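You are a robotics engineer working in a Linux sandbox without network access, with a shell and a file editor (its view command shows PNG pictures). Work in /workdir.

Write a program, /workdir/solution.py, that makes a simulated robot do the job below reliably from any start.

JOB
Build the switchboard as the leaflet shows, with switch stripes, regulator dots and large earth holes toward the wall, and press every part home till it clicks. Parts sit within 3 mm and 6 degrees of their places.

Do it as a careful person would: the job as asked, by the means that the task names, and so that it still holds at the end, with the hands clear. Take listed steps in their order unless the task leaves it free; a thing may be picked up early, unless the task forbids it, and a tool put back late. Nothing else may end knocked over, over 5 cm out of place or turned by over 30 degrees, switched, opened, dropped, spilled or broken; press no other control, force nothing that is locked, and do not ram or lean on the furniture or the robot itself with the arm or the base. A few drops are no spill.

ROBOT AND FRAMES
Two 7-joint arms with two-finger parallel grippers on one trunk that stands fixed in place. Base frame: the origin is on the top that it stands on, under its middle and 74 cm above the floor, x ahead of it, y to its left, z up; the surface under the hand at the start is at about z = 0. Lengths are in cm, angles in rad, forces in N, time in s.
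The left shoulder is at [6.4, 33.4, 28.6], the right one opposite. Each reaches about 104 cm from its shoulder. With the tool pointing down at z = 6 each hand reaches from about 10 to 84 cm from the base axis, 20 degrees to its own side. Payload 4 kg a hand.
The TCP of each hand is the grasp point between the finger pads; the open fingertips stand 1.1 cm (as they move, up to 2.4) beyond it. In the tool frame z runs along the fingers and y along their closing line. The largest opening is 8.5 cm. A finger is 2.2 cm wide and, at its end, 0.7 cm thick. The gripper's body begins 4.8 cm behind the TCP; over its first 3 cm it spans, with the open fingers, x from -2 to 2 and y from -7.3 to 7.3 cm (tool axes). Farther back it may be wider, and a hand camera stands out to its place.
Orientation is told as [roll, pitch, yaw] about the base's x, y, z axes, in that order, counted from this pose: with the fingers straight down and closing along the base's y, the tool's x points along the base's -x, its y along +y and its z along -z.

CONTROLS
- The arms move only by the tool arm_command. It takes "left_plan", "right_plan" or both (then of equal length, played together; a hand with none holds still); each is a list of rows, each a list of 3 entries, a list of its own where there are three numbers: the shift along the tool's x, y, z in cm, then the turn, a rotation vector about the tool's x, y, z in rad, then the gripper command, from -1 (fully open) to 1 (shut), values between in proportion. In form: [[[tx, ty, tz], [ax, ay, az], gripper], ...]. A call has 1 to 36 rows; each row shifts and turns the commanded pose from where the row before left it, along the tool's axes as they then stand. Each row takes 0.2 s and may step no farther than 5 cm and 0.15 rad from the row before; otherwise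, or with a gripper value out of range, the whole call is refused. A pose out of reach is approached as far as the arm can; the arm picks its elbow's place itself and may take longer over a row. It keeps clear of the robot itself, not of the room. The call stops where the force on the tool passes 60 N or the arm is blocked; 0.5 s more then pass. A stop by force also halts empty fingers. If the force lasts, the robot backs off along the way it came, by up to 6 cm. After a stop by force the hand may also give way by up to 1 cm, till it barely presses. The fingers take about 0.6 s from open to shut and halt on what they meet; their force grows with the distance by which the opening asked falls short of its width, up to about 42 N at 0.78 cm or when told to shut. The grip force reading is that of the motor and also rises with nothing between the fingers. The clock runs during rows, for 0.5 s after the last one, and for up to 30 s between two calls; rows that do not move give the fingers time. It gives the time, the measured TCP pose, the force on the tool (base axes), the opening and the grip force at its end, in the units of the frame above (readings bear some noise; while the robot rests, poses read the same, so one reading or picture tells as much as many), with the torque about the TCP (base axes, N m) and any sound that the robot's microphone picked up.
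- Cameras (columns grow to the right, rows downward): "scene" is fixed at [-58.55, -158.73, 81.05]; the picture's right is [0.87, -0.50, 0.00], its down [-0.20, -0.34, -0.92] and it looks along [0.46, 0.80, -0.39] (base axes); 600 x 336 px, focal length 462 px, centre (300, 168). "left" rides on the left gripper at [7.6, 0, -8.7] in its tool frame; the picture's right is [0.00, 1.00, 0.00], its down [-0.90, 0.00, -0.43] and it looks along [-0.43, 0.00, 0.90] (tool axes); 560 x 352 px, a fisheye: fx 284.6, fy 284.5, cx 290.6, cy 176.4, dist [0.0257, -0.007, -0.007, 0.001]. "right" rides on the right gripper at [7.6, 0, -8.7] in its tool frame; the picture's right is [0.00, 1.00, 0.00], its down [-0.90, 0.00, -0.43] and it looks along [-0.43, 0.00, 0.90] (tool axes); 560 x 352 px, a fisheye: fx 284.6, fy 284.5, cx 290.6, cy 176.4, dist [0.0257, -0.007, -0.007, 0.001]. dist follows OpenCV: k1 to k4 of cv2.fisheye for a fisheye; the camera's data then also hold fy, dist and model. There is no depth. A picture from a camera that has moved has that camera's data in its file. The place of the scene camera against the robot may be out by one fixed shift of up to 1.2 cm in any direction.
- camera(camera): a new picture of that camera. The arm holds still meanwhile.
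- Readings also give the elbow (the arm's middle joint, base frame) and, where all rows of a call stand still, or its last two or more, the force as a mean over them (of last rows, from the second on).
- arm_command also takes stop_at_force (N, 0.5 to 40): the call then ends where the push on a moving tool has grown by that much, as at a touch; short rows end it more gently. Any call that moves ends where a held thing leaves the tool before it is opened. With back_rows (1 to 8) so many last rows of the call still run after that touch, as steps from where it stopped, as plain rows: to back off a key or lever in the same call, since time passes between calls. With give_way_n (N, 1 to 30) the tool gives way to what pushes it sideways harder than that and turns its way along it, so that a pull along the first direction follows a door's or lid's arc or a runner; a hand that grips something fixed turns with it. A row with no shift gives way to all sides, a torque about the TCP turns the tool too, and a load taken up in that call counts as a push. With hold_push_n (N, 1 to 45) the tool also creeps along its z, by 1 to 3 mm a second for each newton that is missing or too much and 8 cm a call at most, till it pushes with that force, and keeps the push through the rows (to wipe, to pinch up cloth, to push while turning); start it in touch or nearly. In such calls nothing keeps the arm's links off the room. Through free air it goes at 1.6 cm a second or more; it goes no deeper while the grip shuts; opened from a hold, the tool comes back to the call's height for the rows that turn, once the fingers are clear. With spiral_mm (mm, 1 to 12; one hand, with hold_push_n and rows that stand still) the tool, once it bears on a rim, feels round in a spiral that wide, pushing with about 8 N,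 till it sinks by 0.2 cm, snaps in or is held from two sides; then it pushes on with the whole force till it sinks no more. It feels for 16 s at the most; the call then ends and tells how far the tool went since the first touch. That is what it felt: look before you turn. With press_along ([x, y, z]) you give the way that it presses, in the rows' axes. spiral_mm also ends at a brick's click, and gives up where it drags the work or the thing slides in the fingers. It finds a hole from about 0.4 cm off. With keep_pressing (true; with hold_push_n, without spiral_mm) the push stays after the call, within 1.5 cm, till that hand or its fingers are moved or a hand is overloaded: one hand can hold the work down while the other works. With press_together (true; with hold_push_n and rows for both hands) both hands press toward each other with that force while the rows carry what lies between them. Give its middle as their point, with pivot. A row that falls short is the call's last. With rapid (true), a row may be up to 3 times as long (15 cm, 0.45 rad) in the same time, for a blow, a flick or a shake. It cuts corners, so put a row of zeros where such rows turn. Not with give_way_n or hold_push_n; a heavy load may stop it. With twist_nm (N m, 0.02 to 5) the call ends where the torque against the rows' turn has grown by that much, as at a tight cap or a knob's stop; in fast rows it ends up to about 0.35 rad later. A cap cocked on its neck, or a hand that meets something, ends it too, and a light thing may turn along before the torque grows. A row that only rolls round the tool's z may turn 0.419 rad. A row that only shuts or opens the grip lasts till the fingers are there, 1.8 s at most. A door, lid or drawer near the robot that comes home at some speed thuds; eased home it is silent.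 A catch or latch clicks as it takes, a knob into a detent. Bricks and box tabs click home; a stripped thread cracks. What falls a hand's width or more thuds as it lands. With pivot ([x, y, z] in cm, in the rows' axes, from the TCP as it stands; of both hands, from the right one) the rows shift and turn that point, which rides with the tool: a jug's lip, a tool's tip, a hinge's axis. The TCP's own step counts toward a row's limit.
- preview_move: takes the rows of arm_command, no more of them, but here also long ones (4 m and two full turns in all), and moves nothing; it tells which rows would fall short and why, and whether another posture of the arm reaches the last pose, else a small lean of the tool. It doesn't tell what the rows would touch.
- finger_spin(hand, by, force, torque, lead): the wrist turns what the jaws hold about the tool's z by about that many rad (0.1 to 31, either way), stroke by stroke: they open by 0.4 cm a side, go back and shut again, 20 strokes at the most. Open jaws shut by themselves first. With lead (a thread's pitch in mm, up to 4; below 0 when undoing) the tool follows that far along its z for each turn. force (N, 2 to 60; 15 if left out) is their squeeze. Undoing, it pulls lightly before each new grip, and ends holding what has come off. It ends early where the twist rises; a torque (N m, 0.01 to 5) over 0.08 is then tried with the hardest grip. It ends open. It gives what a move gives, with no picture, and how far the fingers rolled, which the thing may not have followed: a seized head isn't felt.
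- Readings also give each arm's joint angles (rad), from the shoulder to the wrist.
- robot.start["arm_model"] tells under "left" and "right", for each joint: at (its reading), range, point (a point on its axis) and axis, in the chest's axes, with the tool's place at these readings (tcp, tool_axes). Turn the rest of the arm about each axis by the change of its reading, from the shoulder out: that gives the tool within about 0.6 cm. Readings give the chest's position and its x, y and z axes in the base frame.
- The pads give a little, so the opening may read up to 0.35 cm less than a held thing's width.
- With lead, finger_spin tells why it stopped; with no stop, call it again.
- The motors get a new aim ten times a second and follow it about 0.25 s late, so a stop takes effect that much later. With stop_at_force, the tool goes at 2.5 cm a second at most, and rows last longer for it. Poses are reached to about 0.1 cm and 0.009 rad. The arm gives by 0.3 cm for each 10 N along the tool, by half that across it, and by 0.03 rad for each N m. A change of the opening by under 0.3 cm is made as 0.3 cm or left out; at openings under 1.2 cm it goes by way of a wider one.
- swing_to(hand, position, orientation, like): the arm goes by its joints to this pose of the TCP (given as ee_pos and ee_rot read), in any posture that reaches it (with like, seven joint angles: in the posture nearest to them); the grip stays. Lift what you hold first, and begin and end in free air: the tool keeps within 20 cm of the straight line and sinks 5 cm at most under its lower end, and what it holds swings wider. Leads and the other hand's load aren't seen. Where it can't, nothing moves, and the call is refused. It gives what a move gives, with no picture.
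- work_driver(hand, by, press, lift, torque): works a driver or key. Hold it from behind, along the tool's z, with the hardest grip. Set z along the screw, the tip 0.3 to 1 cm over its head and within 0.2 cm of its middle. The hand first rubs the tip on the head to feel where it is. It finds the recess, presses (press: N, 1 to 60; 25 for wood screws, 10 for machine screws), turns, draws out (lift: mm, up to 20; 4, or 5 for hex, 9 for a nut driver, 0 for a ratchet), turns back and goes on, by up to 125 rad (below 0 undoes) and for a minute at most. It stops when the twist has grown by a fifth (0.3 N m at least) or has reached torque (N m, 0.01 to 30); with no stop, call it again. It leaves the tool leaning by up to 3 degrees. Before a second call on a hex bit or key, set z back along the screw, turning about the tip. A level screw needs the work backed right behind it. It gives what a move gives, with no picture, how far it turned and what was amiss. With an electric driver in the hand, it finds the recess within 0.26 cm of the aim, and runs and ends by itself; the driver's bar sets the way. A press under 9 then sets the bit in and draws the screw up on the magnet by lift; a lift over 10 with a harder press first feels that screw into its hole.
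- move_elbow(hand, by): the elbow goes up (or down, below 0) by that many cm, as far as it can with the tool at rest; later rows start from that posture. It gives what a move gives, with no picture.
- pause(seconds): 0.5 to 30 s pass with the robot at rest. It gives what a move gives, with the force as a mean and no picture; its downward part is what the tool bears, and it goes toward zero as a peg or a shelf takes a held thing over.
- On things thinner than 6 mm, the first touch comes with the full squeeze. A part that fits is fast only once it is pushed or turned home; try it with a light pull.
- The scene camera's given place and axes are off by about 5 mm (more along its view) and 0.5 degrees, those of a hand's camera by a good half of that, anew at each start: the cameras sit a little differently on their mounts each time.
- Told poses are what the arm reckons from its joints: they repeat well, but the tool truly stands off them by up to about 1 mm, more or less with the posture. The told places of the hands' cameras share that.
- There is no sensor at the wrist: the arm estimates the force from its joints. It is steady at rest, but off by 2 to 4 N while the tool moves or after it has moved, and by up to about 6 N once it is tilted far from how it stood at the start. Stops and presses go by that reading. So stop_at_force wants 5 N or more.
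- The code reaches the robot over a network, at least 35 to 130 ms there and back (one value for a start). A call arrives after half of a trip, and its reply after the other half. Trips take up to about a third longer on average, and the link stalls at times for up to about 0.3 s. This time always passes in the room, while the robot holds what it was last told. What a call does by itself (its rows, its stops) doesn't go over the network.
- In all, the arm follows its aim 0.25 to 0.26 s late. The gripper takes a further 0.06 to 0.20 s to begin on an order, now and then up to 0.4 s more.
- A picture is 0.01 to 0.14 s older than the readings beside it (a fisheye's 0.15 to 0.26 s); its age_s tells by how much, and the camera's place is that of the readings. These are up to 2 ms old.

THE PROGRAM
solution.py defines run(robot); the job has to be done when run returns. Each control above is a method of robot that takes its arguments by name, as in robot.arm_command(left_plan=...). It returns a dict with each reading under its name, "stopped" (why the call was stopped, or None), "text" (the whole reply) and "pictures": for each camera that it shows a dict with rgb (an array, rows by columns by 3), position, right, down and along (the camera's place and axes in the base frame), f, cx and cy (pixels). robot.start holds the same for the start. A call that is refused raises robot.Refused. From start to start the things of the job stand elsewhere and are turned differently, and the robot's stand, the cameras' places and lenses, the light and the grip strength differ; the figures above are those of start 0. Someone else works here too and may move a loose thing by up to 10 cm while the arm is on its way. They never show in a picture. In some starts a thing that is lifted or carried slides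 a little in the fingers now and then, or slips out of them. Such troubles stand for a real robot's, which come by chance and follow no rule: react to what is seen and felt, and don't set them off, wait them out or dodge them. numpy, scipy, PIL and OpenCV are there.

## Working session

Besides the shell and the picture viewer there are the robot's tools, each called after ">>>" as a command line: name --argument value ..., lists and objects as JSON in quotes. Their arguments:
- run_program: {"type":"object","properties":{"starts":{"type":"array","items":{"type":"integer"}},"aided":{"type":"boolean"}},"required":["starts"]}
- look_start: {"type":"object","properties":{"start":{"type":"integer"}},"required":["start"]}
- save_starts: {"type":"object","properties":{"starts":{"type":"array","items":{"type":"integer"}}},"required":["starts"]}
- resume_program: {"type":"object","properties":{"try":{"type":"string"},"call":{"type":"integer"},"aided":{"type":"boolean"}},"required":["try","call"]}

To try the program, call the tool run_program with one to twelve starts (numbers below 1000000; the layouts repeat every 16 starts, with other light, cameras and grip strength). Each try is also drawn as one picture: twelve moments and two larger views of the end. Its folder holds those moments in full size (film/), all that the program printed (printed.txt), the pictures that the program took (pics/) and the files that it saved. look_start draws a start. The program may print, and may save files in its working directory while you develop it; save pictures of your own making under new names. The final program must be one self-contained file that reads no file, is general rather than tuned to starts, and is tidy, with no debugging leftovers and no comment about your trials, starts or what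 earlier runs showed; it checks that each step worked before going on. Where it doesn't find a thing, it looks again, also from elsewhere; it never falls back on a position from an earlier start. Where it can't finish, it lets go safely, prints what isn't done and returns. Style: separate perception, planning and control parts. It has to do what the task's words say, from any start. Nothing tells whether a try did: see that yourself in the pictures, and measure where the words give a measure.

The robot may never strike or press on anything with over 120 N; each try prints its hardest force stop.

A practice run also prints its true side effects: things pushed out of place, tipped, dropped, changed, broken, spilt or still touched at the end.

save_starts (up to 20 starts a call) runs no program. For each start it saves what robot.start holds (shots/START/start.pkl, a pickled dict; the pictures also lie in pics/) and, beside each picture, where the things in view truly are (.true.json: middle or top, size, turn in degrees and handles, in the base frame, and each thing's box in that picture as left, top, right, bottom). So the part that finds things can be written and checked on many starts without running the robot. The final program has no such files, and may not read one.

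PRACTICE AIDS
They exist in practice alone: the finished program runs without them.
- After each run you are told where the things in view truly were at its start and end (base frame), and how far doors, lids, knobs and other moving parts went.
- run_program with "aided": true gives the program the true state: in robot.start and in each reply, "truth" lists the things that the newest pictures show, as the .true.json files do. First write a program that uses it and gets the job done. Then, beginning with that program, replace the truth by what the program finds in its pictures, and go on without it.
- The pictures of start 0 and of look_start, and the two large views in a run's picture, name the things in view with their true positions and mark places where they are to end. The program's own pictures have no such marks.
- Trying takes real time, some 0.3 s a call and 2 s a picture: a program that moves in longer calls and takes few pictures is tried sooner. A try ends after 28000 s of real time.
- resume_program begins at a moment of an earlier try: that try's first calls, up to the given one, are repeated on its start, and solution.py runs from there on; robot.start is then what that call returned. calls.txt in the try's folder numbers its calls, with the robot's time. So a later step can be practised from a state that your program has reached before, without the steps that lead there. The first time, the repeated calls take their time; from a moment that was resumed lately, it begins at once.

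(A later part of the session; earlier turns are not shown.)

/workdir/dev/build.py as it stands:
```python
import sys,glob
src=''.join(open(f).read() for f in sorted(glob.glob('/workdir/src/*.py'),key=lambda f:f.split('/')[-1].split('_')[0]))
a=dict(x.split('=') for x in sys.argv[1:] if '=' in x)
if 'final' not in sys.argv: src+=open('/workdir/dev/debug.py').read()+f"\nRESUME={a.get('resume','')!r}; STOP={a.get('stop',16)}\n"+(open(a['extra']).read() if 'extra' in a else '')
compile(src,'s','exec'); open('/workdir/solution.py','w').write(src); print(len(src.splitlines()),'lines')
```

```bash
cd /workdir; cat src/g_space.py src/i_arm.py; cat dev/debug.py
```

```text
# ======================================================================================
# Planning: room to move
# ======================================================================================

HOVER = 7.0
AMPLE = 4.0
SINKING = 5.0
TUCKED = np.array([[0, -0.05, 0, 1.25, 0, 1.9, 0], [0, -0.3, 0, 1.25, 0, 1.9, 0]])


def carried(tools, balls):
    """Balls that ride with the tool, for each tool pose."""
    centres = balls[:, :3] @ np.swapaxes(tools[..., :3, :3], -1, -2) + tools[..., None, :3, 3]
    return np.concatenate([centres, np.broadcast_to(balls[:, 3:], centres.shape[:-1] + (1,))], -1)


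def lowest(balls):
    return (balls[..., 2] - balls[..., 3]).min(-1)


def cheapest_path(costs, true_cost):
    """The steps from node 0 to node 1, or None. The hopeful costs are corrected as steps come into question."""
    checked = set()
    while len(checked) < 800:
        total, before = dijkstra(costs, indices=0, return_predecessors=True)
        if not np.isfinite(total[1]):
            break
        steps = [(before[1], 1)]
        while steps[0][0] != 0:
            steps.insert(0, (before[steps[0][0]], steps[0][0]))
        if checked.issuperset(steps):
            return steps
        for a, b in set(steps) - checked:
            costs[a, b] = costs[b, a] = true_cost(a, b)
            checked |= {(a, b), (b, a)}
    return None


@dataclass
class Station:
    """A tool pose that an arm can come down to, with the posture from which it does so."""
    side: str
    tool: np.ndarray
    hover: np.ndarray
    joints: np.ndarray
    cost: float
    index: int


class Space:
    """The room that one arm has among boxes and balls."""

    def __init__(self, side, kinematics, boxes, *balls):
        self.side, self.kinematics, self.balls = side, kinematics, np.concatenate([MAST_BALLS, *balls])
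        self.boxes = [(box, box.corners().min(0), box.corners().max(0)) for box in MAST_BOXES + boxes]

    def gap(self, balls, own_column=False):
        """For each set of balls its distance from the things in the room, up to AMPLE."""
        centres, radii = balls[..., :3].reshape(-1, 3), balls[..., 3].reshape(-1)
        gaps = np.full(len(radii), AMPLE)
        bottoms, reach = centres[:, 2] - radii, AMPLE + radii.max(initial=0)
        low, high = centres.min(0, initial=np.inf) - reach, centres.max(0, initial=-np.inf) + reach
        for box, box_low, box_high in self.boxes:
            if (box_low < high).all() and (box_high > low).all():
                near = np.flatnonzero(bottoms < box_high[2] + AMPLE)
                gaps[near] = np.minimum(gaps[near], box.distance(centres[near]) - radii[near])
        others = np.concatenate([self.balls, self.kinematics.column]) if own_column else self.balls
        others = others[((others[:, :3] + others[:, 3:] > low) & (others[:, :3] - others[:, 3:] < high)).all(1)]
        if len(others):
            gaps = np.minimum(gaps, (cdist(centres, others[:, :3]) - others[:, 3]).min(1) - radii - 0.7)
        return gaps.reshape(balls.shape[:-1]).min(-1)

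    def arm_gap(self, joints, hand):
        """The gap around the links, and between the upper arm and the hand."""
        elbow, wrist, tool = self.kinematics.forward(joints)
        balls = carried(tool, hand)
        own = line_distance(balls[..., :3], self.kinematics.shoulder, elbow[..., None, :]) - balls[..., 3]
        return np.minimum(self.gap(self.kinematics.links(elbow, wrist)), own.min(-1) - LINK_RADIUS) - 1

    def clearance(self, joints, hand):
        balls = carried(self.kinematics.forward(joints)[2], hand)
        return np.minimum.reduce([self.gap(balls, True), lowest(balls), self.arm_gap(joints, hand)])

    def stations(self, tools, hand, start, extra=0.0, away=HOVER * Z):
        """The tool poses that can be reached in a straight line from this far away, cheapest first."""
        hovers = shifted(tools, away)
        (joints, cost), (above, cost_above) = self.kinematics.postures(tools), self.kinematics.postures(hovers)
        cost = np.where(np.abs(above - joints).max(-1) < 0.7, np.maximum(cost, cost_above), np.inf)
        wrists = tools[:, :3, 3] - self.kinematics.hand_length * tools[:, :3, 2]
        across = ramp(wrists[:, 0], 20, 0) * ramp(wrists[:, 1] * np.sign(self.kinematics.shoulder[1]), 20, 5)
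        cost = 3 * cost + swing_time(start, above) + (extra + 25 * across)[:, None]
        rows = np.flatnonzero(np.isfinite(cost).any(1) & (lowest(carried(tools, hand)) > 0.15))
        way = np.stack([tools[rows] + share * (hovers - tools)[rows] for share in (0, 0.25, 0.55, 1)])
        gaps = self.gap(carried(way, hand), True).min(0)
        rows, gaps = rows[gaps > 0.15], gaps[gaps > 0.15]
        choices = np.argsort(cost[rows], 1)[:, :4]
        pairs = rows[:, None], choices
        arm_gaps = self.arm_gap(np.stack([joints[pairs], above[pairs]]), hand).min(0)
        cost = cost[pairs] + np.where(arm_gaps > 0.15, 12 * ramp(arm_gaps, 2.5, 0), np.inf)
        cost += (30 * ramp(gaps, 1.0, 0) + 6 * ramp(gaps, 3, 0))[:, None]
        found = [Station(self.side, tools[row], hovers[row], above[row, choice[costs.argmin()]], costs.min(), row)
                 for row, choice, costs in zip(rows, choices, cost) if np.isfinite(costs.min())]
        return sorted(found, key=lambda station: station.cost)

    def nearest_postures(self, tools, like):
        joints, cost = self.kinematics.postures(tools)
        distance = np.abs(joints - like[:, None]).sum(-1) + 0.2 * cost
        return joints[np.arange(len(tools)), distance.argmin(1)][np.isfinite(distance.min(1))]

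    def detours(self, start, goal):
        """Postures that may lead round what lies between two others."""
        share = np.linspace(0, 1, 5)[:, None]
        between = start + share * (goal - start)
        tools = self.kinematics.forward(between)[2]
        tools[:, :3, 3] = tools[0, :3, 3] + share * (tools[-1, :3, 3] - tools[0, :3, 3])
        inward = unit((self.kinematics.shoulder - tools[:, :3, 3]) * [1, 1, 0])
        steps = (0, 0), (6, 0), (14, 0), (26, 0), (6, 12), (8, -12), (24, 14)
        shifts = [up * Z + back * inward for up, back in steps] + [5 * Z + 14 * X]
        moved = [self.nearest_postures(shifted(tools, shift), between) for shift in shifts]
        tucked = [np.where([0, 1, 1, 1, 1, 1, 0], tuck * self.kinematics.signs, between) for tuck in TUCKED]
        swung = [end + np.outer([-0.6, -0.3, 0.3, 0.6], np.eye(7)[0]) for end in (start, goal)]
        postures = np.concatenate([*moved, *tucked, *swung])
        postures = np.concatenate([postures, postures + np.random.normal(0, 0.25, postures.shape)])
        return np.clip(postures, self.kinematics.limits[0] + 0.1, self.kinematics.limits[1] - 0.1)

    def swing_cost(self, first, second, hand, surcharge, margin):
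        """The cost of going straight by the joints; infinite where the arm would come too near to something."""
        count = int(np.abs(second - first) @ [70, 70, 40, 50, 25, 30, 10] / 3) + 3
        joints = np.linspace(first, second, count)
        tools = self.kinematics.forward(joints)[2]
        points = tools[:, :3, 3]
        way = np.r_[0, np.cumsum(np.linalg.norm(np.diff(points, axis=0), axis=1))]
        clearance = self.clearance(joints, hand)
        wanted = np.minimum(clearance[0] + 0.08 * way, clearance[-1] + 0.08 * (way[-1] - way)) - 0.3
        if (clearance < np.minimum(wanted, margin)).any():
            return np.inf
        cost = swing_time(first, second) + float(surcharge(points)[1:] @ np.diff(way))
        if first[5] * second[5] < 0:    # with the wrist going through straight, the tool may sink under its way
            sunk = carried(shifted(tools, -SINKING * Z), hand)
            cost += 10 * ramp(np.minimum(self.gap(sunk), lowest(sunk)).min(), 2, -1)
        return cost

    def route(self, start, goal, hand, surcharge):
        """Postures to swing through; surcharge(points) tells how unwelcome each place of the tool is."""
        if self.swing_cost(start, goal, hand, surcharge, 2.5) < swing_time(start, goal) + 2:
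            return self.short_swings(start, goal)
        for margin in (2.5, 2.0, 1.2, 0.8, 0.8):
            nodes = self.detours(start, goal)
            nodes = np.concatenate([[start, goal], nodes[self.clearance(nodes, hand) > margin]])
            path = cheapest_path(swing_time(nodes[:, None], nodes[None]),
                                 lambda a, b: self.swing_cost(nodes[a], nodes[b], hand, surcharge, margin))
            if path:
                return [joints for a, b in path for joints in self.short_swings(nodes[a], nodes[b])]
        raise Trouble("there is no clear way for the arm")

    def short_swings(self, first, second):
        """Divides a swing until the tool keeps near the straight line in each piece."""
        points = self.kinematics.forward(np.linspace(first, second, 21))[2][:, :3, 3]
        straying = line_distance(points, points[0], points[-1] + 1e-6).max()
        if straying < 14 and points[:, 2].min() > min(points[0, 2], points[-1, 2]) - 3:
            return [second]
        middle = (first + second) / 2
        return self.short_swings(first, middle) + self.short_swings(middle, second)


# ======================================================================================
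# Control
# ======================================================================================

class Refusal(Trouble):
    """The robot would not begin a move."""


class Arm:
    """Moves one arm and keeps its readings. Rows count from the aim, which is the commanded pose."""

    def __init__(self, robot, side, sounds):
        self.robot, self.side, self.sounds = robot, side, sounds
        self.kinematics = Kinematics(robot.start["arm_model"][side], np.array(robot.start["chest position"]))
        self.mount = np.eye(4)
        self.read(robot.start)
        self.aim, self.asked_opening = self.tool, WIDEST
        self.blank = self.picture(robot.start)
        self.camera = inverse(self.tool) @ self.blank.frame

    def read(self, reply):
        side = self.side
        axes = Rotation.from_euler("xyz", reply[side + "_ee_rot"]).as_matrix() @ POINTING_DOWN
        self.tool, self.joints = pose(reply[side + "_ee_pos"], axes), np.array(reply[side + "_joint angles"])
        self.opening, self.push = reply[side + "_opening"], reply[side + "_ft_force"][2]
        self.sounds += re.findall("snap|pop", str(reply.get("heard")))

    def balls(self):
        return self.kinematics.balls(self.joints, self.opening)

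    def call(self, control, goal, **arguments):
        """Runs a control that moves toward the goal; tells whether it ran to its end."""
        try:
            reply = control(**arguments)
        except self.robot.Refused as refusal:
            raise Refusal(f"the {self.side} arm refused a move: {refusal}") from refusal
        self.read(reply)
        short = any("out of reach" in key for key in reply)
        self.aim = self.tool if short or reply["stopped"] else goal
        if short and pose_gap(self.tool, goal)[0] > 0.3:
            raise Trouble(f"the {self.side} arm fell short of its aim")
        return not reply["stopped"]

    def row(self, shift=np.zeros(3), spin=np.zeros(3)):
        return [shift.tolist(), spin.tolist(), float(np.clip(1 - 2 * self.asked_opening / WIDEST, -1, 1))]

    def line(self, goal, step=4.0, **options):
        """Goes straight to the goal; tells whether nothing stopped it."""
        start, axes = self.aim, self.aim[:3, :3]
        shift, spin = goal[:3, 3] - start[:3, 3], turn_vector(axes.T @ goal[:3, :3])
        count = int(np.clip(np.ceil(max(np.linalg.norm(shift) / step, np.linalg.norm(spin) / 0.12)), 1, 36))
        rows = []
        for _ in range(count):
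            rows.append(self.row(axes.T @ shift / count, spin / count))
            axes = axes @ turn(spin / count)
        done = self.call(self.robot.arm_command, goal, **{self.side + "_plan": rows}, **options)
        if not done and np.linalg.norm(shift) > 0.1:
            way = unit(shift) * (unit(shift) @ (self.tool - start)[:3, 3])
            self.aim = pose(start[:3, 3] + way, goal[:3, :3] if np.linalg.norm(spin) < 0.01 else self.tool[:3, :3])
        return done

    def feel(self, goal, force, step=0.4):
        """Goes slowly to the goal; tells whether it got there without meeting this force."""
        return self.line(goal, step, stop_at_force=force)

    def seek(self, force):
        """Feels round for a hole under what the tool holds, and pushes that down into it."""
        self.call(self.robot.arm_command, self.aim, **{self.side + "_plan": [self.row()] * 2},
                  hold_push_n=force, spiral_mm=3, press_along=(-self.aim[2, :3]).tolist())
        self.aim = self.tool

    def back_off(self, goal):
        """Goes straight to the goal, though the fingers report on the way that they are empty now."""
        if not self.line(goal) and not self.line(goal):
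            raise Trouble(f"the {self.side} hand is caught")

    def grip(self, opening):
        if opening != self.asked_opening:
            self.asked_opening = opening
            self.line(self.aim)

    def swing(self, joints, tool=None, splits=3):
        """Goes by the joints; where the robot will not do that in one piece, in shorter ones or in a line."""
        tool = self.kinematics.forward(joints)[2] if tool is None else tool
        with warnings.catch_warnings(action="ignore"):
            angles = Rotation.from_matrix(tool[:3, :3] @ POINTING_DOWN).as_euler("xyz")
        try:
            return self.call(self.robot.swing_to, tool, hand=self.side, position=tool[:3, 3].tolist(),
                             orientation=angles.tolist(), like=joints.tolist())
        except Refusal:
            if splits == 0:
                return self.line(tool)
            return self.swing((self.joints + joints) / 2, None, splits - 1) and self.swing(joints, tool, splits - 1)

    def ease(self):
        """Takes the aim up to where the tool is, so that it no longer pushes."""
        lag = self.tool[2, 3] - self.aim[2, 3]
        if lag > 0.15:
            self.line(shifted(self.aim, (lag - 0.08) * Z))

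    def picture(self, reply):
        picture = Picture.from_reply(reply["pictures"][self.side], self.mount)
        picture.hide(finger_boxes(self.tool, self.opening), 0.12)
        return picture

    def look(self):
        self.read(self.robot.pause(seconds=0.5))
        return self.picture(self.robot.camera(camera=self.side))


# ---------------- development wrapper ----------------
import pickle, time, io, os, traceback, functools
np.set_printoptions(precision=2, suppress=True, linewidth=200)
DBG = dict(t=0.0, n=0, pic=0, truth=None, job=None)
import builtins
def _log(*a):
    with open('log.txt', 'a') as f: builtins.print(f"{DBG['t']:6.1f} #{DBG['n']}", *a, file=f)
def print(*a):
    _log('!!', *a); builtins.print(f"#{DBG['n']}", str(a[0])[:110])
def _named():
    N = {k: v for k, v in globals().items() if isinstance(v, (type, Kind)) and getattr(v, '__module__', None) == Job.__module__}
    N.update({f'seat{i}': s for i, s in enumerate(SEATS)}); return N
def dbg_dump(obj, name, robot=None):
    ids = {id(v): k for k, v in _named().items()}
    class P(pickle.Pickler):
        def persistent_id(s, o): return 'robot' if isinstance(o, Spy) else ids.get(id(o))
    with open(name, 'wb') as f: P(f).dump(obj)
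def dbg_load(name, robot=None):
    N = _named(); N['robot'] = robot
    class U(pickle.Unpickler):
        def persistent_load(s, k): return N[k]
    return U(open(name, 'rb')).load()
class Spy:
    def __init__(s, r): s.r = r; s.start = r.start; s.Refused = r.Refused
    def __getattr__(s, name):
        def f(**k):
            DBG['cpu'] = round(time.process_time() - DBG.get('cpu0', 0), 2)
            try: rep = getattr(s.r, name)(**k); DBG['cpu0'] = time.process_time()
            except s.r.Refused as e: _log('REFUSED', name, str(e)[:100], np.array(k.get('like', []))); raise
            DBG['text'] = rep.get('text', ''); DBG['n'] += 1; DBG['t'] = rep.get('t', DBG['t'])
            if DBG['t'] > DBG.get('limit', 2800): _log('TIME LIMIT'); builtins.print('TIME LIMIT'); raise SystemExit
            if name == 'camera': DBG['truth'] = rep.get('truth'); DBG['raw'] = rep['pictures']
            odd = {a: str(b)[:150] for a, b in rep.items() if b is not None and not a.startswith(('left_', 'right_', 'chest', 'text', 'truth', 'pictures', 'left joints', 'right joints', 'stopped in', 'taken', 'stops so far')) and a != 't'}
            if odd and not (list(odd) == ['stopped'] and 'stop_at_force' in k and 'left the' not in odd['stopped']): _log('  ~', name, odd)
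            return rep
        return f
def _things():
    T = DBG['truth']; return [] if T is None else T['things'] if isinstance(T, dict) else T
def _near(p):
    T = _things()
    if not T: return ''
    t = min(T, key=lambda t: np.linalg.norm(np.array(t['centre']) - p)); return f"| true {t['name'][:11]} d={np.array(t['centre']) - p} yaw {t['yaw']} tilt {t['tilt']}"
def _tilt(T): return round(np.degrees(np.arctan2(T[2, 0], -T[2, 2])))
def _wrap(cls, name, after=None, before=None):
    f = getattr(cls, name) if cls else globals()[name]
    @functools.wraps(f)
    def g(*a, **k):
        if before: before(*a, **k)
        r = f(*a, **k)
        if after: after(r, *a, **k)
        return r
    setattr(cls, name, g) if cls else globals().__setitem__(name, g)
def _pic(r, job):
    DBG['pic'] += 1; a = job.arm; raw = DBG['raw'][a.side]
    dbg_dump(dict(raw=raw, mount=a.mount, tool=a.tool, opening=a.opening, robot=r.robot, truth=_things(), load=job.load, side=a.side, boards=job.scene.boards,
                  parts=job.scene.parts, seated=job.scene.seated, leaflet=job.scene.leaflet, rest=job.scene.cover_rest), f"p{DBG['n']:04d}.pkl")
_wrap(Job, 'take_picture', _pic)
_wrap(Job, 'retry', before=lambda job, *a, **k: DBG.update(job=job))
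_wrap(Job, 'get_clear', before=lambda job: dbg_dump(job, f"t{DBG['n']:04d}.pkl"))
_wrap(None, 'calibrate', lambda r, P, *a: _log('calibrate', len(P), r[0][:3, 3], round(np.degrees(yaw_of(r[0])), 2), r[1][:3, 3], np.degrees(turn_vector(r[1][:3, :3])), round(r[2], 2)))
def _inventory(r, job, *a):
    if DBG.get('inv') == DBG['pic'] or (a[1] == 10 and not any(job.scene.spare(s.kind) for s in SEATS)): return
    DBG['inv'] = DBG['pic']
    _log('survey', len(job.scene.parts), 'parts; spare', {k.name: job.scene.spare(k) for k in SMALL_KINDS + [COVER] if job.scene.spare(k)}, 'clutter', [place(inverse(job.scene.ground), b.frame[:3, 3])[:2].round().tolist() for b in job.scene.clutter])
_wrap(Job, 'survey', _inventory)
def _fill(job, seat):
    i = SEATS.index(seat); _log(f'=== seat {i} {seat.kind.name}'); dbg_dump((job, DBG['n'], i), f"s{DBG['n']:04d}.pkl")
_wrap(Job, 'fill', before=_fill)
def _take(job, m):
    p = m.part; d = sorted(p.doubts.values()) + [0]
    _log(f"take {m.pick.side[0]} {p.kind.name} at {p.centre} up {p.pose[2,2]:.2f} tilt {_tilt(m.pick.tool)} w {m.grasp.width:.1f}/{m.grasp.opening:.1f} cost {m.cost:.0f} doubt {d[1]:.1f} ->", 'seat' if m.goal.seating else m.goal.target[:2, 3], _tilt(m.goal.station.tool), _near(p.centre))
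_wrap(Job, 'take', before=_take)
def _hold(r, pic, tool, kind, hold):
    c = kind.shape.centre; _log(f"  hold fit {r[1]:.2f} d {place(r[0], c) - place(hold, c)} rot {np.degrees(turn_vector(r[0][:3,:3] @ hold[:3,:3].T)).round(1)}", _near(place(tool @ r[0], c)))
_wrap(None, 'measure_hold', _hold)
_wrap(None, 'shows_seated', lambda r, pic, kind, home: _log(f"  seated {r}", _near(place(home, kind.shape.centre))))
_wrap(None, 'locate_stray', lambda r, P, T, S, kind, c: _log(f"  STRAY {kind.name} {len(P)} views at {c}:", r and (place(r[0], kind.shape.centre), 'tilt', round(np.degrees(np.arccos(r[0][2,2]))), round(r[1], 2), _near(place(r[0], kind.shape.centre)))))
def _feel(r, arm, goal, force, *a):
    if force not in (10, 12) or not r: _log(f"  feel {force} {'ok' if r else 'STOP'} left {(arm.tool - goal)[:3,3]} push {arm.push}")
_wrap(Arm, 'feel', _feel)
_wrap(Arm, 'seek', lambda r, arm, f: _log('  seek', (arm.tool - DBG['seek'])[:3, 3], arm.push, DBG['text'][:0]), lambda arm, f: DBG.update(seek=arm.tool))
_wrap(Arm, 'back_off', lambda r, arm, g: np.linalg.norm((arm.tool - arm.aim)[:3, 3]) > 0.15 and _log('  OFF AIM', (arm.tool - arm.aim)[:3, 3]))
def _line(r, arm, goal, *a, **k):
    if arm.push > 12 and not k: _log(f"    push {arm.push} z {arm.tool[2,3]}")
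_wrap(Arm, 'line', _line)
def _swing0(arm, joints, *a, **k): DBG['sw'] = (arm.joints.copy(), DBG['t'], DBG['n'])
def _swing(r, arm, joints, *a, **k):
    j0, t0, n0 = DBG['sw']
    if DBG['n'] == n0 + 1 and DBG.get('swn') != DBG['n']:
        DBG['swn'] = DBG['n']
        with open('swings.txt', 'a') as f: builtins.print(DBG['n'], int(arm.side == 'left'), int(r), round(DBG['t'] - t0, 2), *j0, *np.round(joints, 3), *arm.joints, arm.opening, DBG.get('cpu', 0), file=f)
_wrap(Arm, 'swing', _swing, _swing0)
_wrap(Scene, 'lose', before=lambda s, p: _log('  lose', p.kind.name, p.centre))
_wrap(Job, 'look_from', lambda r, job, st: _log('  view', st.side[0], place(inverse(job.scene.ground), r.eye).round(), len(job.scene.parts)))
_run = run
def run(robot):
    spy = Spy(robot); t0 = time.process_time()
    try:
        if RESUME:
            job, DBG['n'], i = dbg_load(RESUME, spy); np.random.seed(1)
            try:
                for seat in SEATS[i:STOP]: job.retry(job.fill, seat, attempts=10)
            except (Trouble, DeadEnd) as e: _log('STOPPED', e)
            if STOP >= 16: job.finish()
        else:
            if STOP < 16: _wrap(Job, 'fill', before=lambda job, seat: (_ for _ in ()).throw(SystemExit) if SEATS.index(seat) >= STOP else None)
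            _run(spy)
    except SystemExit: pass
    except Exception: _log(traceback.format_exc()); builtins.print(traceback.format_exc()[-700:])
    _log('cpu', round(time.process_time() - t0))
```

```bash
cd /workdir; python dev/build.py; wc -l solution.py; ls runs/034_start80/pics | tail -3; grep -n -i "stop" runs/034_start76/calls.txt | head -20; head -5 runs/034_start76/calls.txt
```

```text
2785 lines
2785 solution.py
819_right.png
835_right.json
835_right.png
1 8.8 s swing_to
2 11.0 s swing_to
3 12.1 s pause
4 12.2 s camera
5 13.4 s arm_command
```

>>> run_program --starts '[85,76,79,83]'

```text
start 85: the program ran to its end; ended at 1325 s after 837 calls; force stops 1, the hardest at 60 N; side effects: none; picture: runs/035_start85/film.png
truly, at the start (base frame, cm): white switch module middle [46.2, 51.2, 1.1], turned 72.0 degrees; white switch module middle [57.2, 40.9, 1.1], turned -11.0 degrees; white switch module middle [75.0, 45.2, 1.1], turned 159.0 degrees; grey blank module middle [66.9, 65.5, 1.1], turned 104.0 degrees; white switch module middle [65.2, 31.4, 1.1], turned 80.0 degrees; white switch module middle [64.4, 55.4, 1.1], turned 153.0 degrees; regulator module middle [36.3, 41.0, 2.0], turned 154.0 degrees; outlet module middle [24.8, 34.5, 1.5], turned 154.0 degrees; red switch module middle [62.1, 46.2, 1.1], turned -51.0 degrees; indicator module middle [89.7, 42.9, 1.1], turned -9.0 degrees; grey blank module middle [83.9, 37.3, 1.1], turned 140.0 degrees; red switch module middle [87.2, 25.3, 1.1], turned 167.0 degrees; outlet module middle [-0.1, 14.7, 1.5], turned 118.0 degrees; regulator grip middle [56.1, 50.5, 0.8], turned 170.0 degrees; orange lens middle [64.4, 39.7, 0.7], turned -42.0 degrees; switchboard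 cover middle [22.1, 5.0, 2.0], turned -127.0 degrees
truly, at the end (base frame, cm): white switch module middle [54.3, 27.7, 4.9], turned -135.0 degrees; white switch module middle [52.7, 26.1, 4.9], turned -135.0 degrees; white switch module middle [46.2, 19.6, 4.9], turned -135.0 degrees; grey blank module middle [49.5, 22.9, 4.7], turned 45.0 degrees; white switch module middle [51.1, 24.5, 4.9], turned -135.0 degrees; white switch module middle [47.8, 21.2, 4.9], turned -135.0 degrees; regulator module middle [43.7, 17.2, 5.2], turned -135.0 degrees; outlet module middle [48.2, 32.3, 4.7], turned -135.0 degrees; red switch module middle [45.8, 29.8, 4.9], turned -135.0 degrees; indicator module middle [44.2, 28.2, 5.0], turned -135.0 degrees; grey blank module middle [42.5, 26.5, 4.7], turned 45.0 degrees; red switch module middle [40.9, 24.9, 4.9], turned -135.0 degrees; outlet module middle [38.4, 22.5, 4.7], turned -135.0 degrees; regulator grip middle [43.7, 17.2, 6.9], turned 143.0 degrees; orange lens middle [44.2, 28.2, 6.8], turned 10.0 degrees; switchboard cover middle [46.0, 24.7, 5.6], turned -135.0 degrees
#188 Trying again, since the fingers did not get the white switch.
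#835 The switchboard is built.

start 76: the program ran to its end; ended at 1316 s after 789 calls; force stops 0; side effects: none; picture: runs/035_start76/film.png
truly, at the start (base frame, cm): white switch module middle [28.9, -31.9, 1.1], turned -125.0 degrees; white switch module middle [48.7, -5.9, 1.1], turned -129.0 degrees; white switch module middle [35.8, 20.3, 1.1], turned 113.0 degrees; grey blank module middle [26.3, 1.7, 1.1], turned 51.0 degrees; white switch module middle [28.6, -12.1, 1.1], turned 46.0 degrees; white switch module middle [18.6, -29.8, 1.1], turned -34.0 degrees; regulator module middle [48.8, -57.2, 2.0], turned -80.0 degrees; outlet module middle [57.8, -16.6, 1.5], turned -157.0 degrees; red switch module middle [37.8, -5.3, 1.1], turned -75.0 degrees; indicator module middle [35.9, -36.2, 1.1], turned -2.0 degrees; grey blank module middle [32.9, 7.1, 1.1], turned 154.0 degrees; red switch module middle [19.7, -20.1, 1.1], turned -78.0 degrees; outlet module middle [43.1, -41.3, 1.5], turned -66.0 degrees; regulator grip middle [12.0, -16.5, 0.8], turned -6.0 degrees; orange lens middle [7.2, -3.7, 0.7], turned 177.0 degrees; switchboard cover middle [70.5, -42.9, 2.0], turned -60.0 degrees
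truly, at the end (base frame, cm): white switch module middle [46.2, -19.6, 4.9], turned -45.0 degrees; white switch module middle [49.5, -22.9, 4.9], turned -45.0 degrees; white switch module middle [43.0, -16.4, 4.9], turned -45.0 degrees; grey blank module middle [44.2, -28.2, 4.7], turned -45.0 degrees; white switch module middle [44.5, -18.1, 4.9], turned -45.0 degrees; white switch module middle [51.1, -24.5, 4.9], turned -45.0 degrees; regulator module middle [53.5, -27.0, 5.2], turned -45.0 degrees; outlet module middle [48.2, -32.3, 4.7], turned -45.0 degrees; red switch module middle [40.9, -24.9, 5.0], turned -45.0 degrees; indicator module middle [42.5, -26.6, 5.0], turned 135.0 degrees; grey blank module middle [47.8, -21.2, 4.7], turned 135.0 degrees; red switch module middle [45.8, -29.8, 4.9], turned -45.0 degrees; outlet module middle [38.4, -22.5, 4.7], turned -45.0 degrees; regulator grip middle [53.5, -27.0, 6.9], turned -134.0 degrees; orange lens middle [42.5, -26.6, 6.8], turned 138.0 degrees; switchboard cover middle [46.0, -24.7, 5.6], turned -45.0 degrees
#789 The switchboard is built.

start 79: the program ran to its end; ended at 1431 s after 837 calls; force stops 0; side effects: none; picture: runs/035_start79/film.png
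truly, at the start (base frame, cm): white switch module middle [20.5, 14.6, 1.1], turned -125.0 degrees; white switch module middle [19.0, -33.4, 1.1], turned 154.0 degrees; white switch module middle [32.1, 8.4, 1.1], turned -145.0 degrees; grey blank module middle [12.4, -11.6, 1.1], turned 76.0 degrees; white switch module middle [24.4, -5.4, 1.1], turned 137.0 degrees; white switch module middle [37.1, 0.6, 1.1], turned 137.0 degrees; regulator module middle [70.9, -65.2, 2.0], turned -17.0 degrees; outlet module middle [26.9, -45.8, 1.5], turned -28.0 degrees; red switch module middle [35.8, -34.4, 1.1], turned 60.0 degrees; indicator module middle [40.3, 19.2, 1.1], turned 37.0 degrees; grey blank module middle [29.7, -11.8, 1.1], turned -127.0 degrees; red switch module middle [14.9, -22.4, 1.1], turned -135.0 degrees; outlet module middle [47.2, -54.4, 1.5], turned -90.0 degrees; regulator grip middle [22.0, -13.9, 0.8], turned -179.0 degrees; orange lens middle [26.1, -30.3, 0.7], turned 41.0 degrees; switchboard cover middle [69.2, -41.0, 2.0], turned -59.0 degrees
truly, at the end (base frame, cm): white switch module middle [51.1, -24.5, 4.9], turned -45.0 degrees; white switch module middle [43.0, -16.4, 4.9], turned -45.0 degrees; white switch module middle [49.5, -22.9, 4.9], turned -45.0 degrees; grey blank module middle [44.2, -28.2, 4.7], turned 135.0 degrees; white switch module middle [46.2, -19.6, 4.9], turned -45.0 degrees; white switch module middle [44.6, -18.0, 4.9], turned -45.0 degrees; regulator module middle [53.5, -27.0, 5.2], turned -45.0 degrees; outlet module middle [38.4, -22.5, 4.7], turned -45.0 degrees; red switch module middle [40.9, -24.9, 4.9], turned -45.0 degrees; indicator module middle [42.5, -26.6, 5.0], turned -45.0 degrees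; grey blank module middle [47.8, -21.2, 4.7], turned -45.0 degrees; red switch module middle [45.8, -29.8, 4.9], turned -45.0 degrees; outlet module middle [48.2, -32.3, 4.7], turned -45.0 degrees; regulator grip middle [53.5, -27.0, 6.9], turned 171.0 degrees; orange lens middle [42.5, -26.6, 6.8], turned 109.0 degrees; switchboard cover middle [46.0, -24.7, 5.6], turned -45.0 degrees
#227 Trying again, since the blank slipped out of the fingers.
#385 Trying again, since the regulator slipped out of the fingers.
#427 Trying again, since the outlet slipped out of the fingers.
#833 The switchboard is built.

start 83: the program ran to its end; ended at 1331 s after 828 calls; force stops 0; side effects: none; picture: runs/035_start83/film.png
truly, at the start (base frame, cm): white switch module middle [39.5, -36.0, 1.1], turned 54.0 degrees; white switch module middle [43.3, -47.2, 1.1], turned -127.0 degrees; white switch module middle [31.0, -3.8, 1.1], turned -77.0 degrees; grey blank module middle [16.9, -25.6, 1.1], turned 108.0 degrees; white switch module middle [9.8, -8.1, 1.1], turned -37.0 degrees; white switch module middle [28.1, -17.9, 1.1], turned 70.0 degrees; regulator module middle [59.3, -47.4, 2.0], turned 132.0 degrees; outlet module middle [51.8, -53.4, 1.5], turned 91.0 degrees; red switch module middle [32.4, -43.1, 1.1], turned -40.0 degrees; indicator module middle [52.9, -11.9, 1.1], turned 86.0 degrees; grey blank module middle [45.2, -1.9, 1.1], turned 48.0 degrees; red switch module middle [34.3, 4.6, 1.1], turned 167.0 degrees; outlet module middle [62.6, -57.2, 1.5], turned 94.0 degrees; regulator grip middle [31.4, 20.0, 0.8], turned 65.0 degrees; orange lens middle [26.0, 1.2, 0.7], turned 48.0 degrees; switchboard cover middle [67.7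, -37.9, 2.0], turned -43.0 degrees
truly, at the end (base frame, cm): white switch module middle [44.6, -18.0, 4.9], turned -45.0 degrees; white switch module middle [46.2, -19.6, 4.9], turned -45.0 degrees; white switch module middle [43.0, -16.4, 4.9], turned -45.0 degrees; grey blank module middle [44.2, -28.2, 4.7], turned -45.0 degrees; white switch module middle [51.1, -24.5, 4.9], turned -45.0 degrees; white switch module middle [49.5, -22.9, 4.9], turned -45.0 degrees; regulator module middle [53.5, -27.0, 5.2], turned -45.0 degrees; outlet module middle [38.4, -22.5, 4.7], turned -45.0 degrees; red switch module middle [40.9, -25.0, 4.9], turned -45.0 degrees; indicator module middle [42.5, -26.6, 5.0], turned 135.0 degrees; grey blank module middle [47.8, -21.3, 4.7], turned -45.0 degrees; red switch module middle [45.8, -29.8, 4.9], turned -45.0 degrees; outlet module middle [48.2, -32.3, 4.7], turned -45.0 degrees; regulator grip middle [53.5, -27.0, 6.9], turned 34.0 degrees; orange lens middle [42.5, -26.6, 6.8], turned 36.0 degrees; switchboard cover middle [46.0, -24.7, 5.6], turned -45.0 degrees
#349 Trying again, since the white switch met something on its way down.
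#649 Trying again, since the red switch slipped out of the fingers.
#825 The switchboard is built.
```

```bash
cd /workdir; python dev/build.py final; md5sum solution.py
```

```text
2671 lines
42734e867d882b28a76f746b7be1bc3e  solution.py
```

```bash
cd /workdir; grep -n -E "seat 1[01]|take .* red|stopped|~" runs/035_start85/log.txt | cut -c1-230 | head -30; ls runs/035_start85/s0*.pkl | tr '\n' ' '; cat src/bb_robot.py
```

```text
22: 228.1 #121   ~ arm_command {'heard': 'snap'}
39: 308.6 #175   ~ arm_command {'heard': 'snap'}
62: 431.9 #257   ~ arm_command {'heard': 'snap'}
77: 500.2 #305   ~ arm_command {'heard': 'snap'}
94: 581.9 #357   ~ arm_command {'heard': 'snap'}
111: 684.5 #420   ~ arm_command {'heard': 'snap'}
121: 730.0 #448   ~ arm_command {'heard': 'snap'}
133: 791.1 #490   ~ arm_command {'heard': 'snap'}
137: 801.7 #499 take l red switch at [62.07 46.3   1.11] up 0.07 tilt -28 w 4.5/5.8 cost 44 doubt 52.7 -> [37.54 53.36] 58 
140: 828.2 #516 take l red switch at [37.56 53.37  1.72] up 1.00 tilt 0 w 4.5/5.8 cost 7 doubt 74.4 -> seat 0 
144: 856.7 #534   ~ arm_command {'heard': 'snap'}
156: 925.8 #581   ~ arm_command {'heard': 'snap'}
159: 929.3 #585 === seat 10 blank
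173:1023.3 #645   ~ arm_command {'stopped': 'stopped in row 1 (left hand): the force on the tool passed its limit at 60 N (the readings are from after the stop); the commanded pose is now the mea', 'heard': 'snap'}
175:1026.8 #649 === seat 11 red switch
176:1041.2 #656 take l red switch at [87.17 25.34  1.06] up 0.07 tilt -28 w 4.5/5.5 cost 169 doubt 4.8 -> [53.59 60.55] -28 
181:1075.9 #675 take l red switch at [54.38 62.24  1.1 ] up 0.07 tilt -28 w 4.5/5.8 cost 56 doubt 48.8 -> [60.09 62.06] 58 
184:1104.0 #693 take l red switch at [60.11 62.15  1.73] up 1.00 tilt 0 w 4.5/5.8 cost 7 doubt 71.2 -> seat 0 
187:1130.4 #710   ~ arm_command {'heard': 'snap'}
201:1190.9 #747   ~ arm_command {'heard': 'snap'}
208:1239.6 #775   ~ arm_command {'heard': 'snap'}
215:1267.2 #795   ~ arm_command {'stopped': 'stopped in row 2 (left hand): it sank and bears again, or is held from two sides; the commanded pose is now the measured one', 'the left tool went since the first touch': '[-0.04, 0.06,
217:1276.6 #801   ~ arm_command {'heard': 'snap'}
227:1316.7 #829   ~ arm_command {'heard': 'snap'}
runs/035_start85/s0072.pkl runs/035_start85/s0125.pkl runs/035_start85/s0179.pkl runs/035_start85/s0189.pkl runs/035_start85/s0261.pkl runs/035_start85/s0309.pkl runs/035_start85/s0361.pkl runs/035_start85/s0424.pkl runs/035_start85/s0452.pkl runs/035_start85/s0494.pkl runs/035_start85/s0538.pkl runs/035_start85/s0585.pkl runs/035_start85/s0649.pkl runs/035_start85/s0714.pkl runs/035_start85/s0751.pkl runs/035_start85/s0779.pkl runs/035_start85/s0805.pkl 

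# ======================================================================================
# The robot's shape and kinematics
# ======================================================================================

SIDES = ("left", "right")
WIDEST = 8.5
LINK_RADIUS = 5.0
MAST_BALLS = np.concatenate([balls_along([0, 0, 1], [0, 0, 5.5], 3, 5.1), [[-15, 0, 87, 11]]])
MAST_BOXES = [Box.between(pose(), (-13.5, -3.6, 8.8), (8.5, 3.6, 12.9)),
              Box.between(pose((-1.3, 0, 12), turn(Y * -0.23)), (-3.8, -3, 0), (3.2, 3, 80))]


def fingertip(opening):
    """How far the fingertips stand beyond the TCP."""
    return np.sqrt(32.66 - (opening / 2 - 0.5) ** 2) - 3.29


def hand_balls(opening, narrowest):
    """The hand in the tool's frame, for all openings between these two."""
    inner, tip = opening / 2, fingertip(narrowest)
    half = [(x, inner + out, tip - back, 0) for x in (-1.1, 0, 1.1) for out, back in ((0, 0), (0.7, 0), (1.4, 0.6))]
    half += [(x, inner + 0.7, tip - back, 0.8) for x in (-0.45, 0.45) for back in (1.3, 2.4, 3.5)]
    half += [(0, inner + 1.2, tip - 5.5, 2.1), (0, inner / 2 + 3.4, -5.4, 2.1), (0, 5.4, -7.5, 2.2),
             (0, 2, -7, 2.3), (5.8, 2.6, -15.2, 2.6)]
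    middle = [(8.1, 0, -9.9, 2.4), (5, 0, -11.5, 2.2), (-3.8, 0, -10.2, 2.6)]
    return np.concatenate([half, np.array(half) * [1, -1, 1, 1], middle, balls_along(Z * -12.5, Z * -31, 6, 4.4)])


def finger_boxes(tool, opening):
    """What the fingers hide from their own camera."""
    inner, tip = opening / 2, fingertip(opening)
    spans = [(1.1, inner, inner + 1.45, tip - 4, tip), (1.9, inner, inner + 3.2, tip - 6.5, tip - 3.7),
             (1.9, inner / 2, 7.5, -8, min(-4.2, tip - 7.5))]
    return [Box.between(tool @ flat_pose(0, 0, 0, yaw), (-x, near, back), (x, far, front))
            for yaw in (0, np.pi) for x, near, far, back, front in spans]


def joint_turns(angles, axis):
    """Rotation matrices about y (axis 1) or z (axis 2)."""
    first, second = (axis + 1) % 3, (axis + 2) % 3
    result = np.zeros(np.shape(angles) + (3, 3))
    result[..., axis, axis] = 1
    result[..., first, first] = result[..., second, second] = np.cos(angles)
    result[..., second, first] = np.sin(angles)
    result[..., first, second] = -result[..., second, first]
    return result


def chain(angles):
    """The rotation of joints that turn about z, y, z and so on."""
    result = joint_turns(angles[0], 2)
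    for index, angle in enumerate(angles[1:]):
        result = result @ joint_turns(angle, 1 + index % 2)
    return result


def wrapped(angle):
    return (angle + np.pi) % (2 * np.pi) - np.pi


class Kinematics:
    """One arm, measured from the robot's model of it stretched straight up."""
    SWIVELS = np.array([0, 0.45, -0.45, 0.95, -0.95, 1.5, -1.5])

    def __init__(self, model, chest):
        points, axes = np.array(model["point"]) + chest, unit(np.array(model["axis"]))
        tool = pose(np.array(model["tcp"]) + chest, Rotation.from_matrix(np.transpose(model["tool_axes"])).as_matrix())
        for index in reversed(range(7)):
            undo = pose(points[index], turn(-axes[index] * model["at"][index])) @ pose(-points[index])
            points[index + 1:], axes[index + 1:] = place(undo, points[index + 1:]), axes[index + 1:] @ undo[:3, :3].T
            tool = undo @ tool
        self.signs = np.sign((axes * [Z, Y, Z, Y, Z, Y, Z]).sum(1))
        self.limits = np.array(model["range"]).T
        self.shoulder = np.r_[points[0, :2], points[1, 2]]
        self.upper_arm = np.array([0, points[2, 1] - points[0, 1], points[3, 2] - points[1, 2]])
        self.forearm = np.array([0, points[4, 1] - points[2, 1], points[5, 2] - points[3, 2]])
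        self.hand_length = tool[2, 3] - points[5, 2]
        self.tool_axes = tool[:3, :3]
        self.column = balls_along(self.shoulder * [1, 1, 0.05], self.shoulder, 8, LINK_RADIUS + 0.3)

    def forward(self, joints):
        """Elbow, wrist and tool pose for any array of postures."""
        angles = np.moveaxis(joints * self.signs, -1, 0)
        upper = chain(angles[:2])
        lower = upper @ chain(angles[2:4])
        hand = lower @ chain(angles[4:])
        elbow = self.shoulder + upper @ self.upper_arm
        wrist = elbow + lower @ self.forearm
        tool = np.zeros(elbow.shape[:-1] + (4, 4))
        tool[..., :3, :3], tool[..., 3, 3] = hand @ self.tool_axes, 1
        tool[..., :3, 3] = wrist + hand[..., 2] * self.hand_length
        return elbow, wrist, tool

    def links(self, elbow, wrist):
        shoulder = np.broadcast_to(self.shoulder, elbow.shape)
        return np.concatenate([balls_along(shoulder, elbow, 9, LINK_RADIUS + 0.4)[..., 1:, :],
                               balls_along(elbow, wrist, 7, LINK_RADIUS)[..., 1:, :]], -2)

    def balls(self, joints, opening):
        """The whole arm in one posture."""
        elbow, wrist, tool = self.forward(joints)
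        hand = hand_balls(opening, opening)
        hand = np.column_stack([place(tool, hand[:, :3]), hand[:, 3]])
        return np.concatenate([self.column, self.links(elbow, wrist), hand[hand[:, 3] > 0]])

    def postures(self, tools):
        """All elbow-up postures for each tool pose, and how awkward each is (infinite if impossible)."""
        (_, first, upper), (_, second, lower), swivel = self.upper_arm, self.forearm, self.SWIVELS
        hand = tools[:, None, :3, :3] @ self.tool_axes.T
        wrist = tools[:, None, :3, 3] - hand[..., 2] * self.hand_length - self.shoulder
        excess = (wrist ** 2).sum(-1) - self.upper_arm @ self.upper_arm - self.forearm @ self.forearm
        with np.errstate(invalid="ignore", divide="ignore"):
            a, b = 2 * upper * lower, 2 * first * lower * np.sin(swivel)
            bend = np.arctan2(b, a) + np.arccos((excess - 2 * first * second * np.cos(swivel)) / np.hypot(a, b))
            local = self.upper_arm + chain([swivel, bend]) @ self.forearm
            radius = np.hypot(wrist[..., 0], wrist[..., 1])
            heading = np.arctan2(wrist[..., 1], wrist[..., 0]) - np.arcsin(local[..., 1] / radius)
            lean = (np.arctan2(np.sqrt(radius ** 2 - local[..., 1] ** 2), wrist[..., 2])
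                    - np.arctan2(local[..., 0], local[..., 2]))
            rest = np.swapaxes(chain([heading, lean, swivel, bend]), -1, -2) @ hand
            angles = np.stack(np.broadcast_arrays(
                heading, lean, swivel, bend, np.arctan2(rest[..., 1, 2], rest[..., 0, 2]),
                np.arccos(np.clip(rest[..., 2, 2], -1, 1)), np.arctan2(rest[..., 2, 1], -rest[..., 2, 0])), -1)
        flipped = angles * [1, 1, 1, 1, 1, -1, 1] + np.array([0, 0, 0, 0, np.pi, 0, np.pi])
        joints = np.nan_to_num(wrapped(np.concatenate([angles, flipped], 1)) * self.signs, nan=np.pi)
        room = np.minimum(joints - self.limits[0], self.limits[1] - joints).min(-1)
        size = np.abs(joints)
        cost = 2 * size[..., 2] + 3 * ramp(room, 0.25, 0) + 5 * ramp(size[..., 3], 0.75, 0.3)
        cost += 3 * ramp(size[..., 4], 1.6, 3) + 3 * ramp(size[..., 0], 2.0, 3)
        return joints, np.where((room > 0.05) & (size[..., 3] > 0.3), cost, np.inf)


def swing_time(first, second):
    return 0.8 + 2.9 * np.abs(first - second).max(-1)
```

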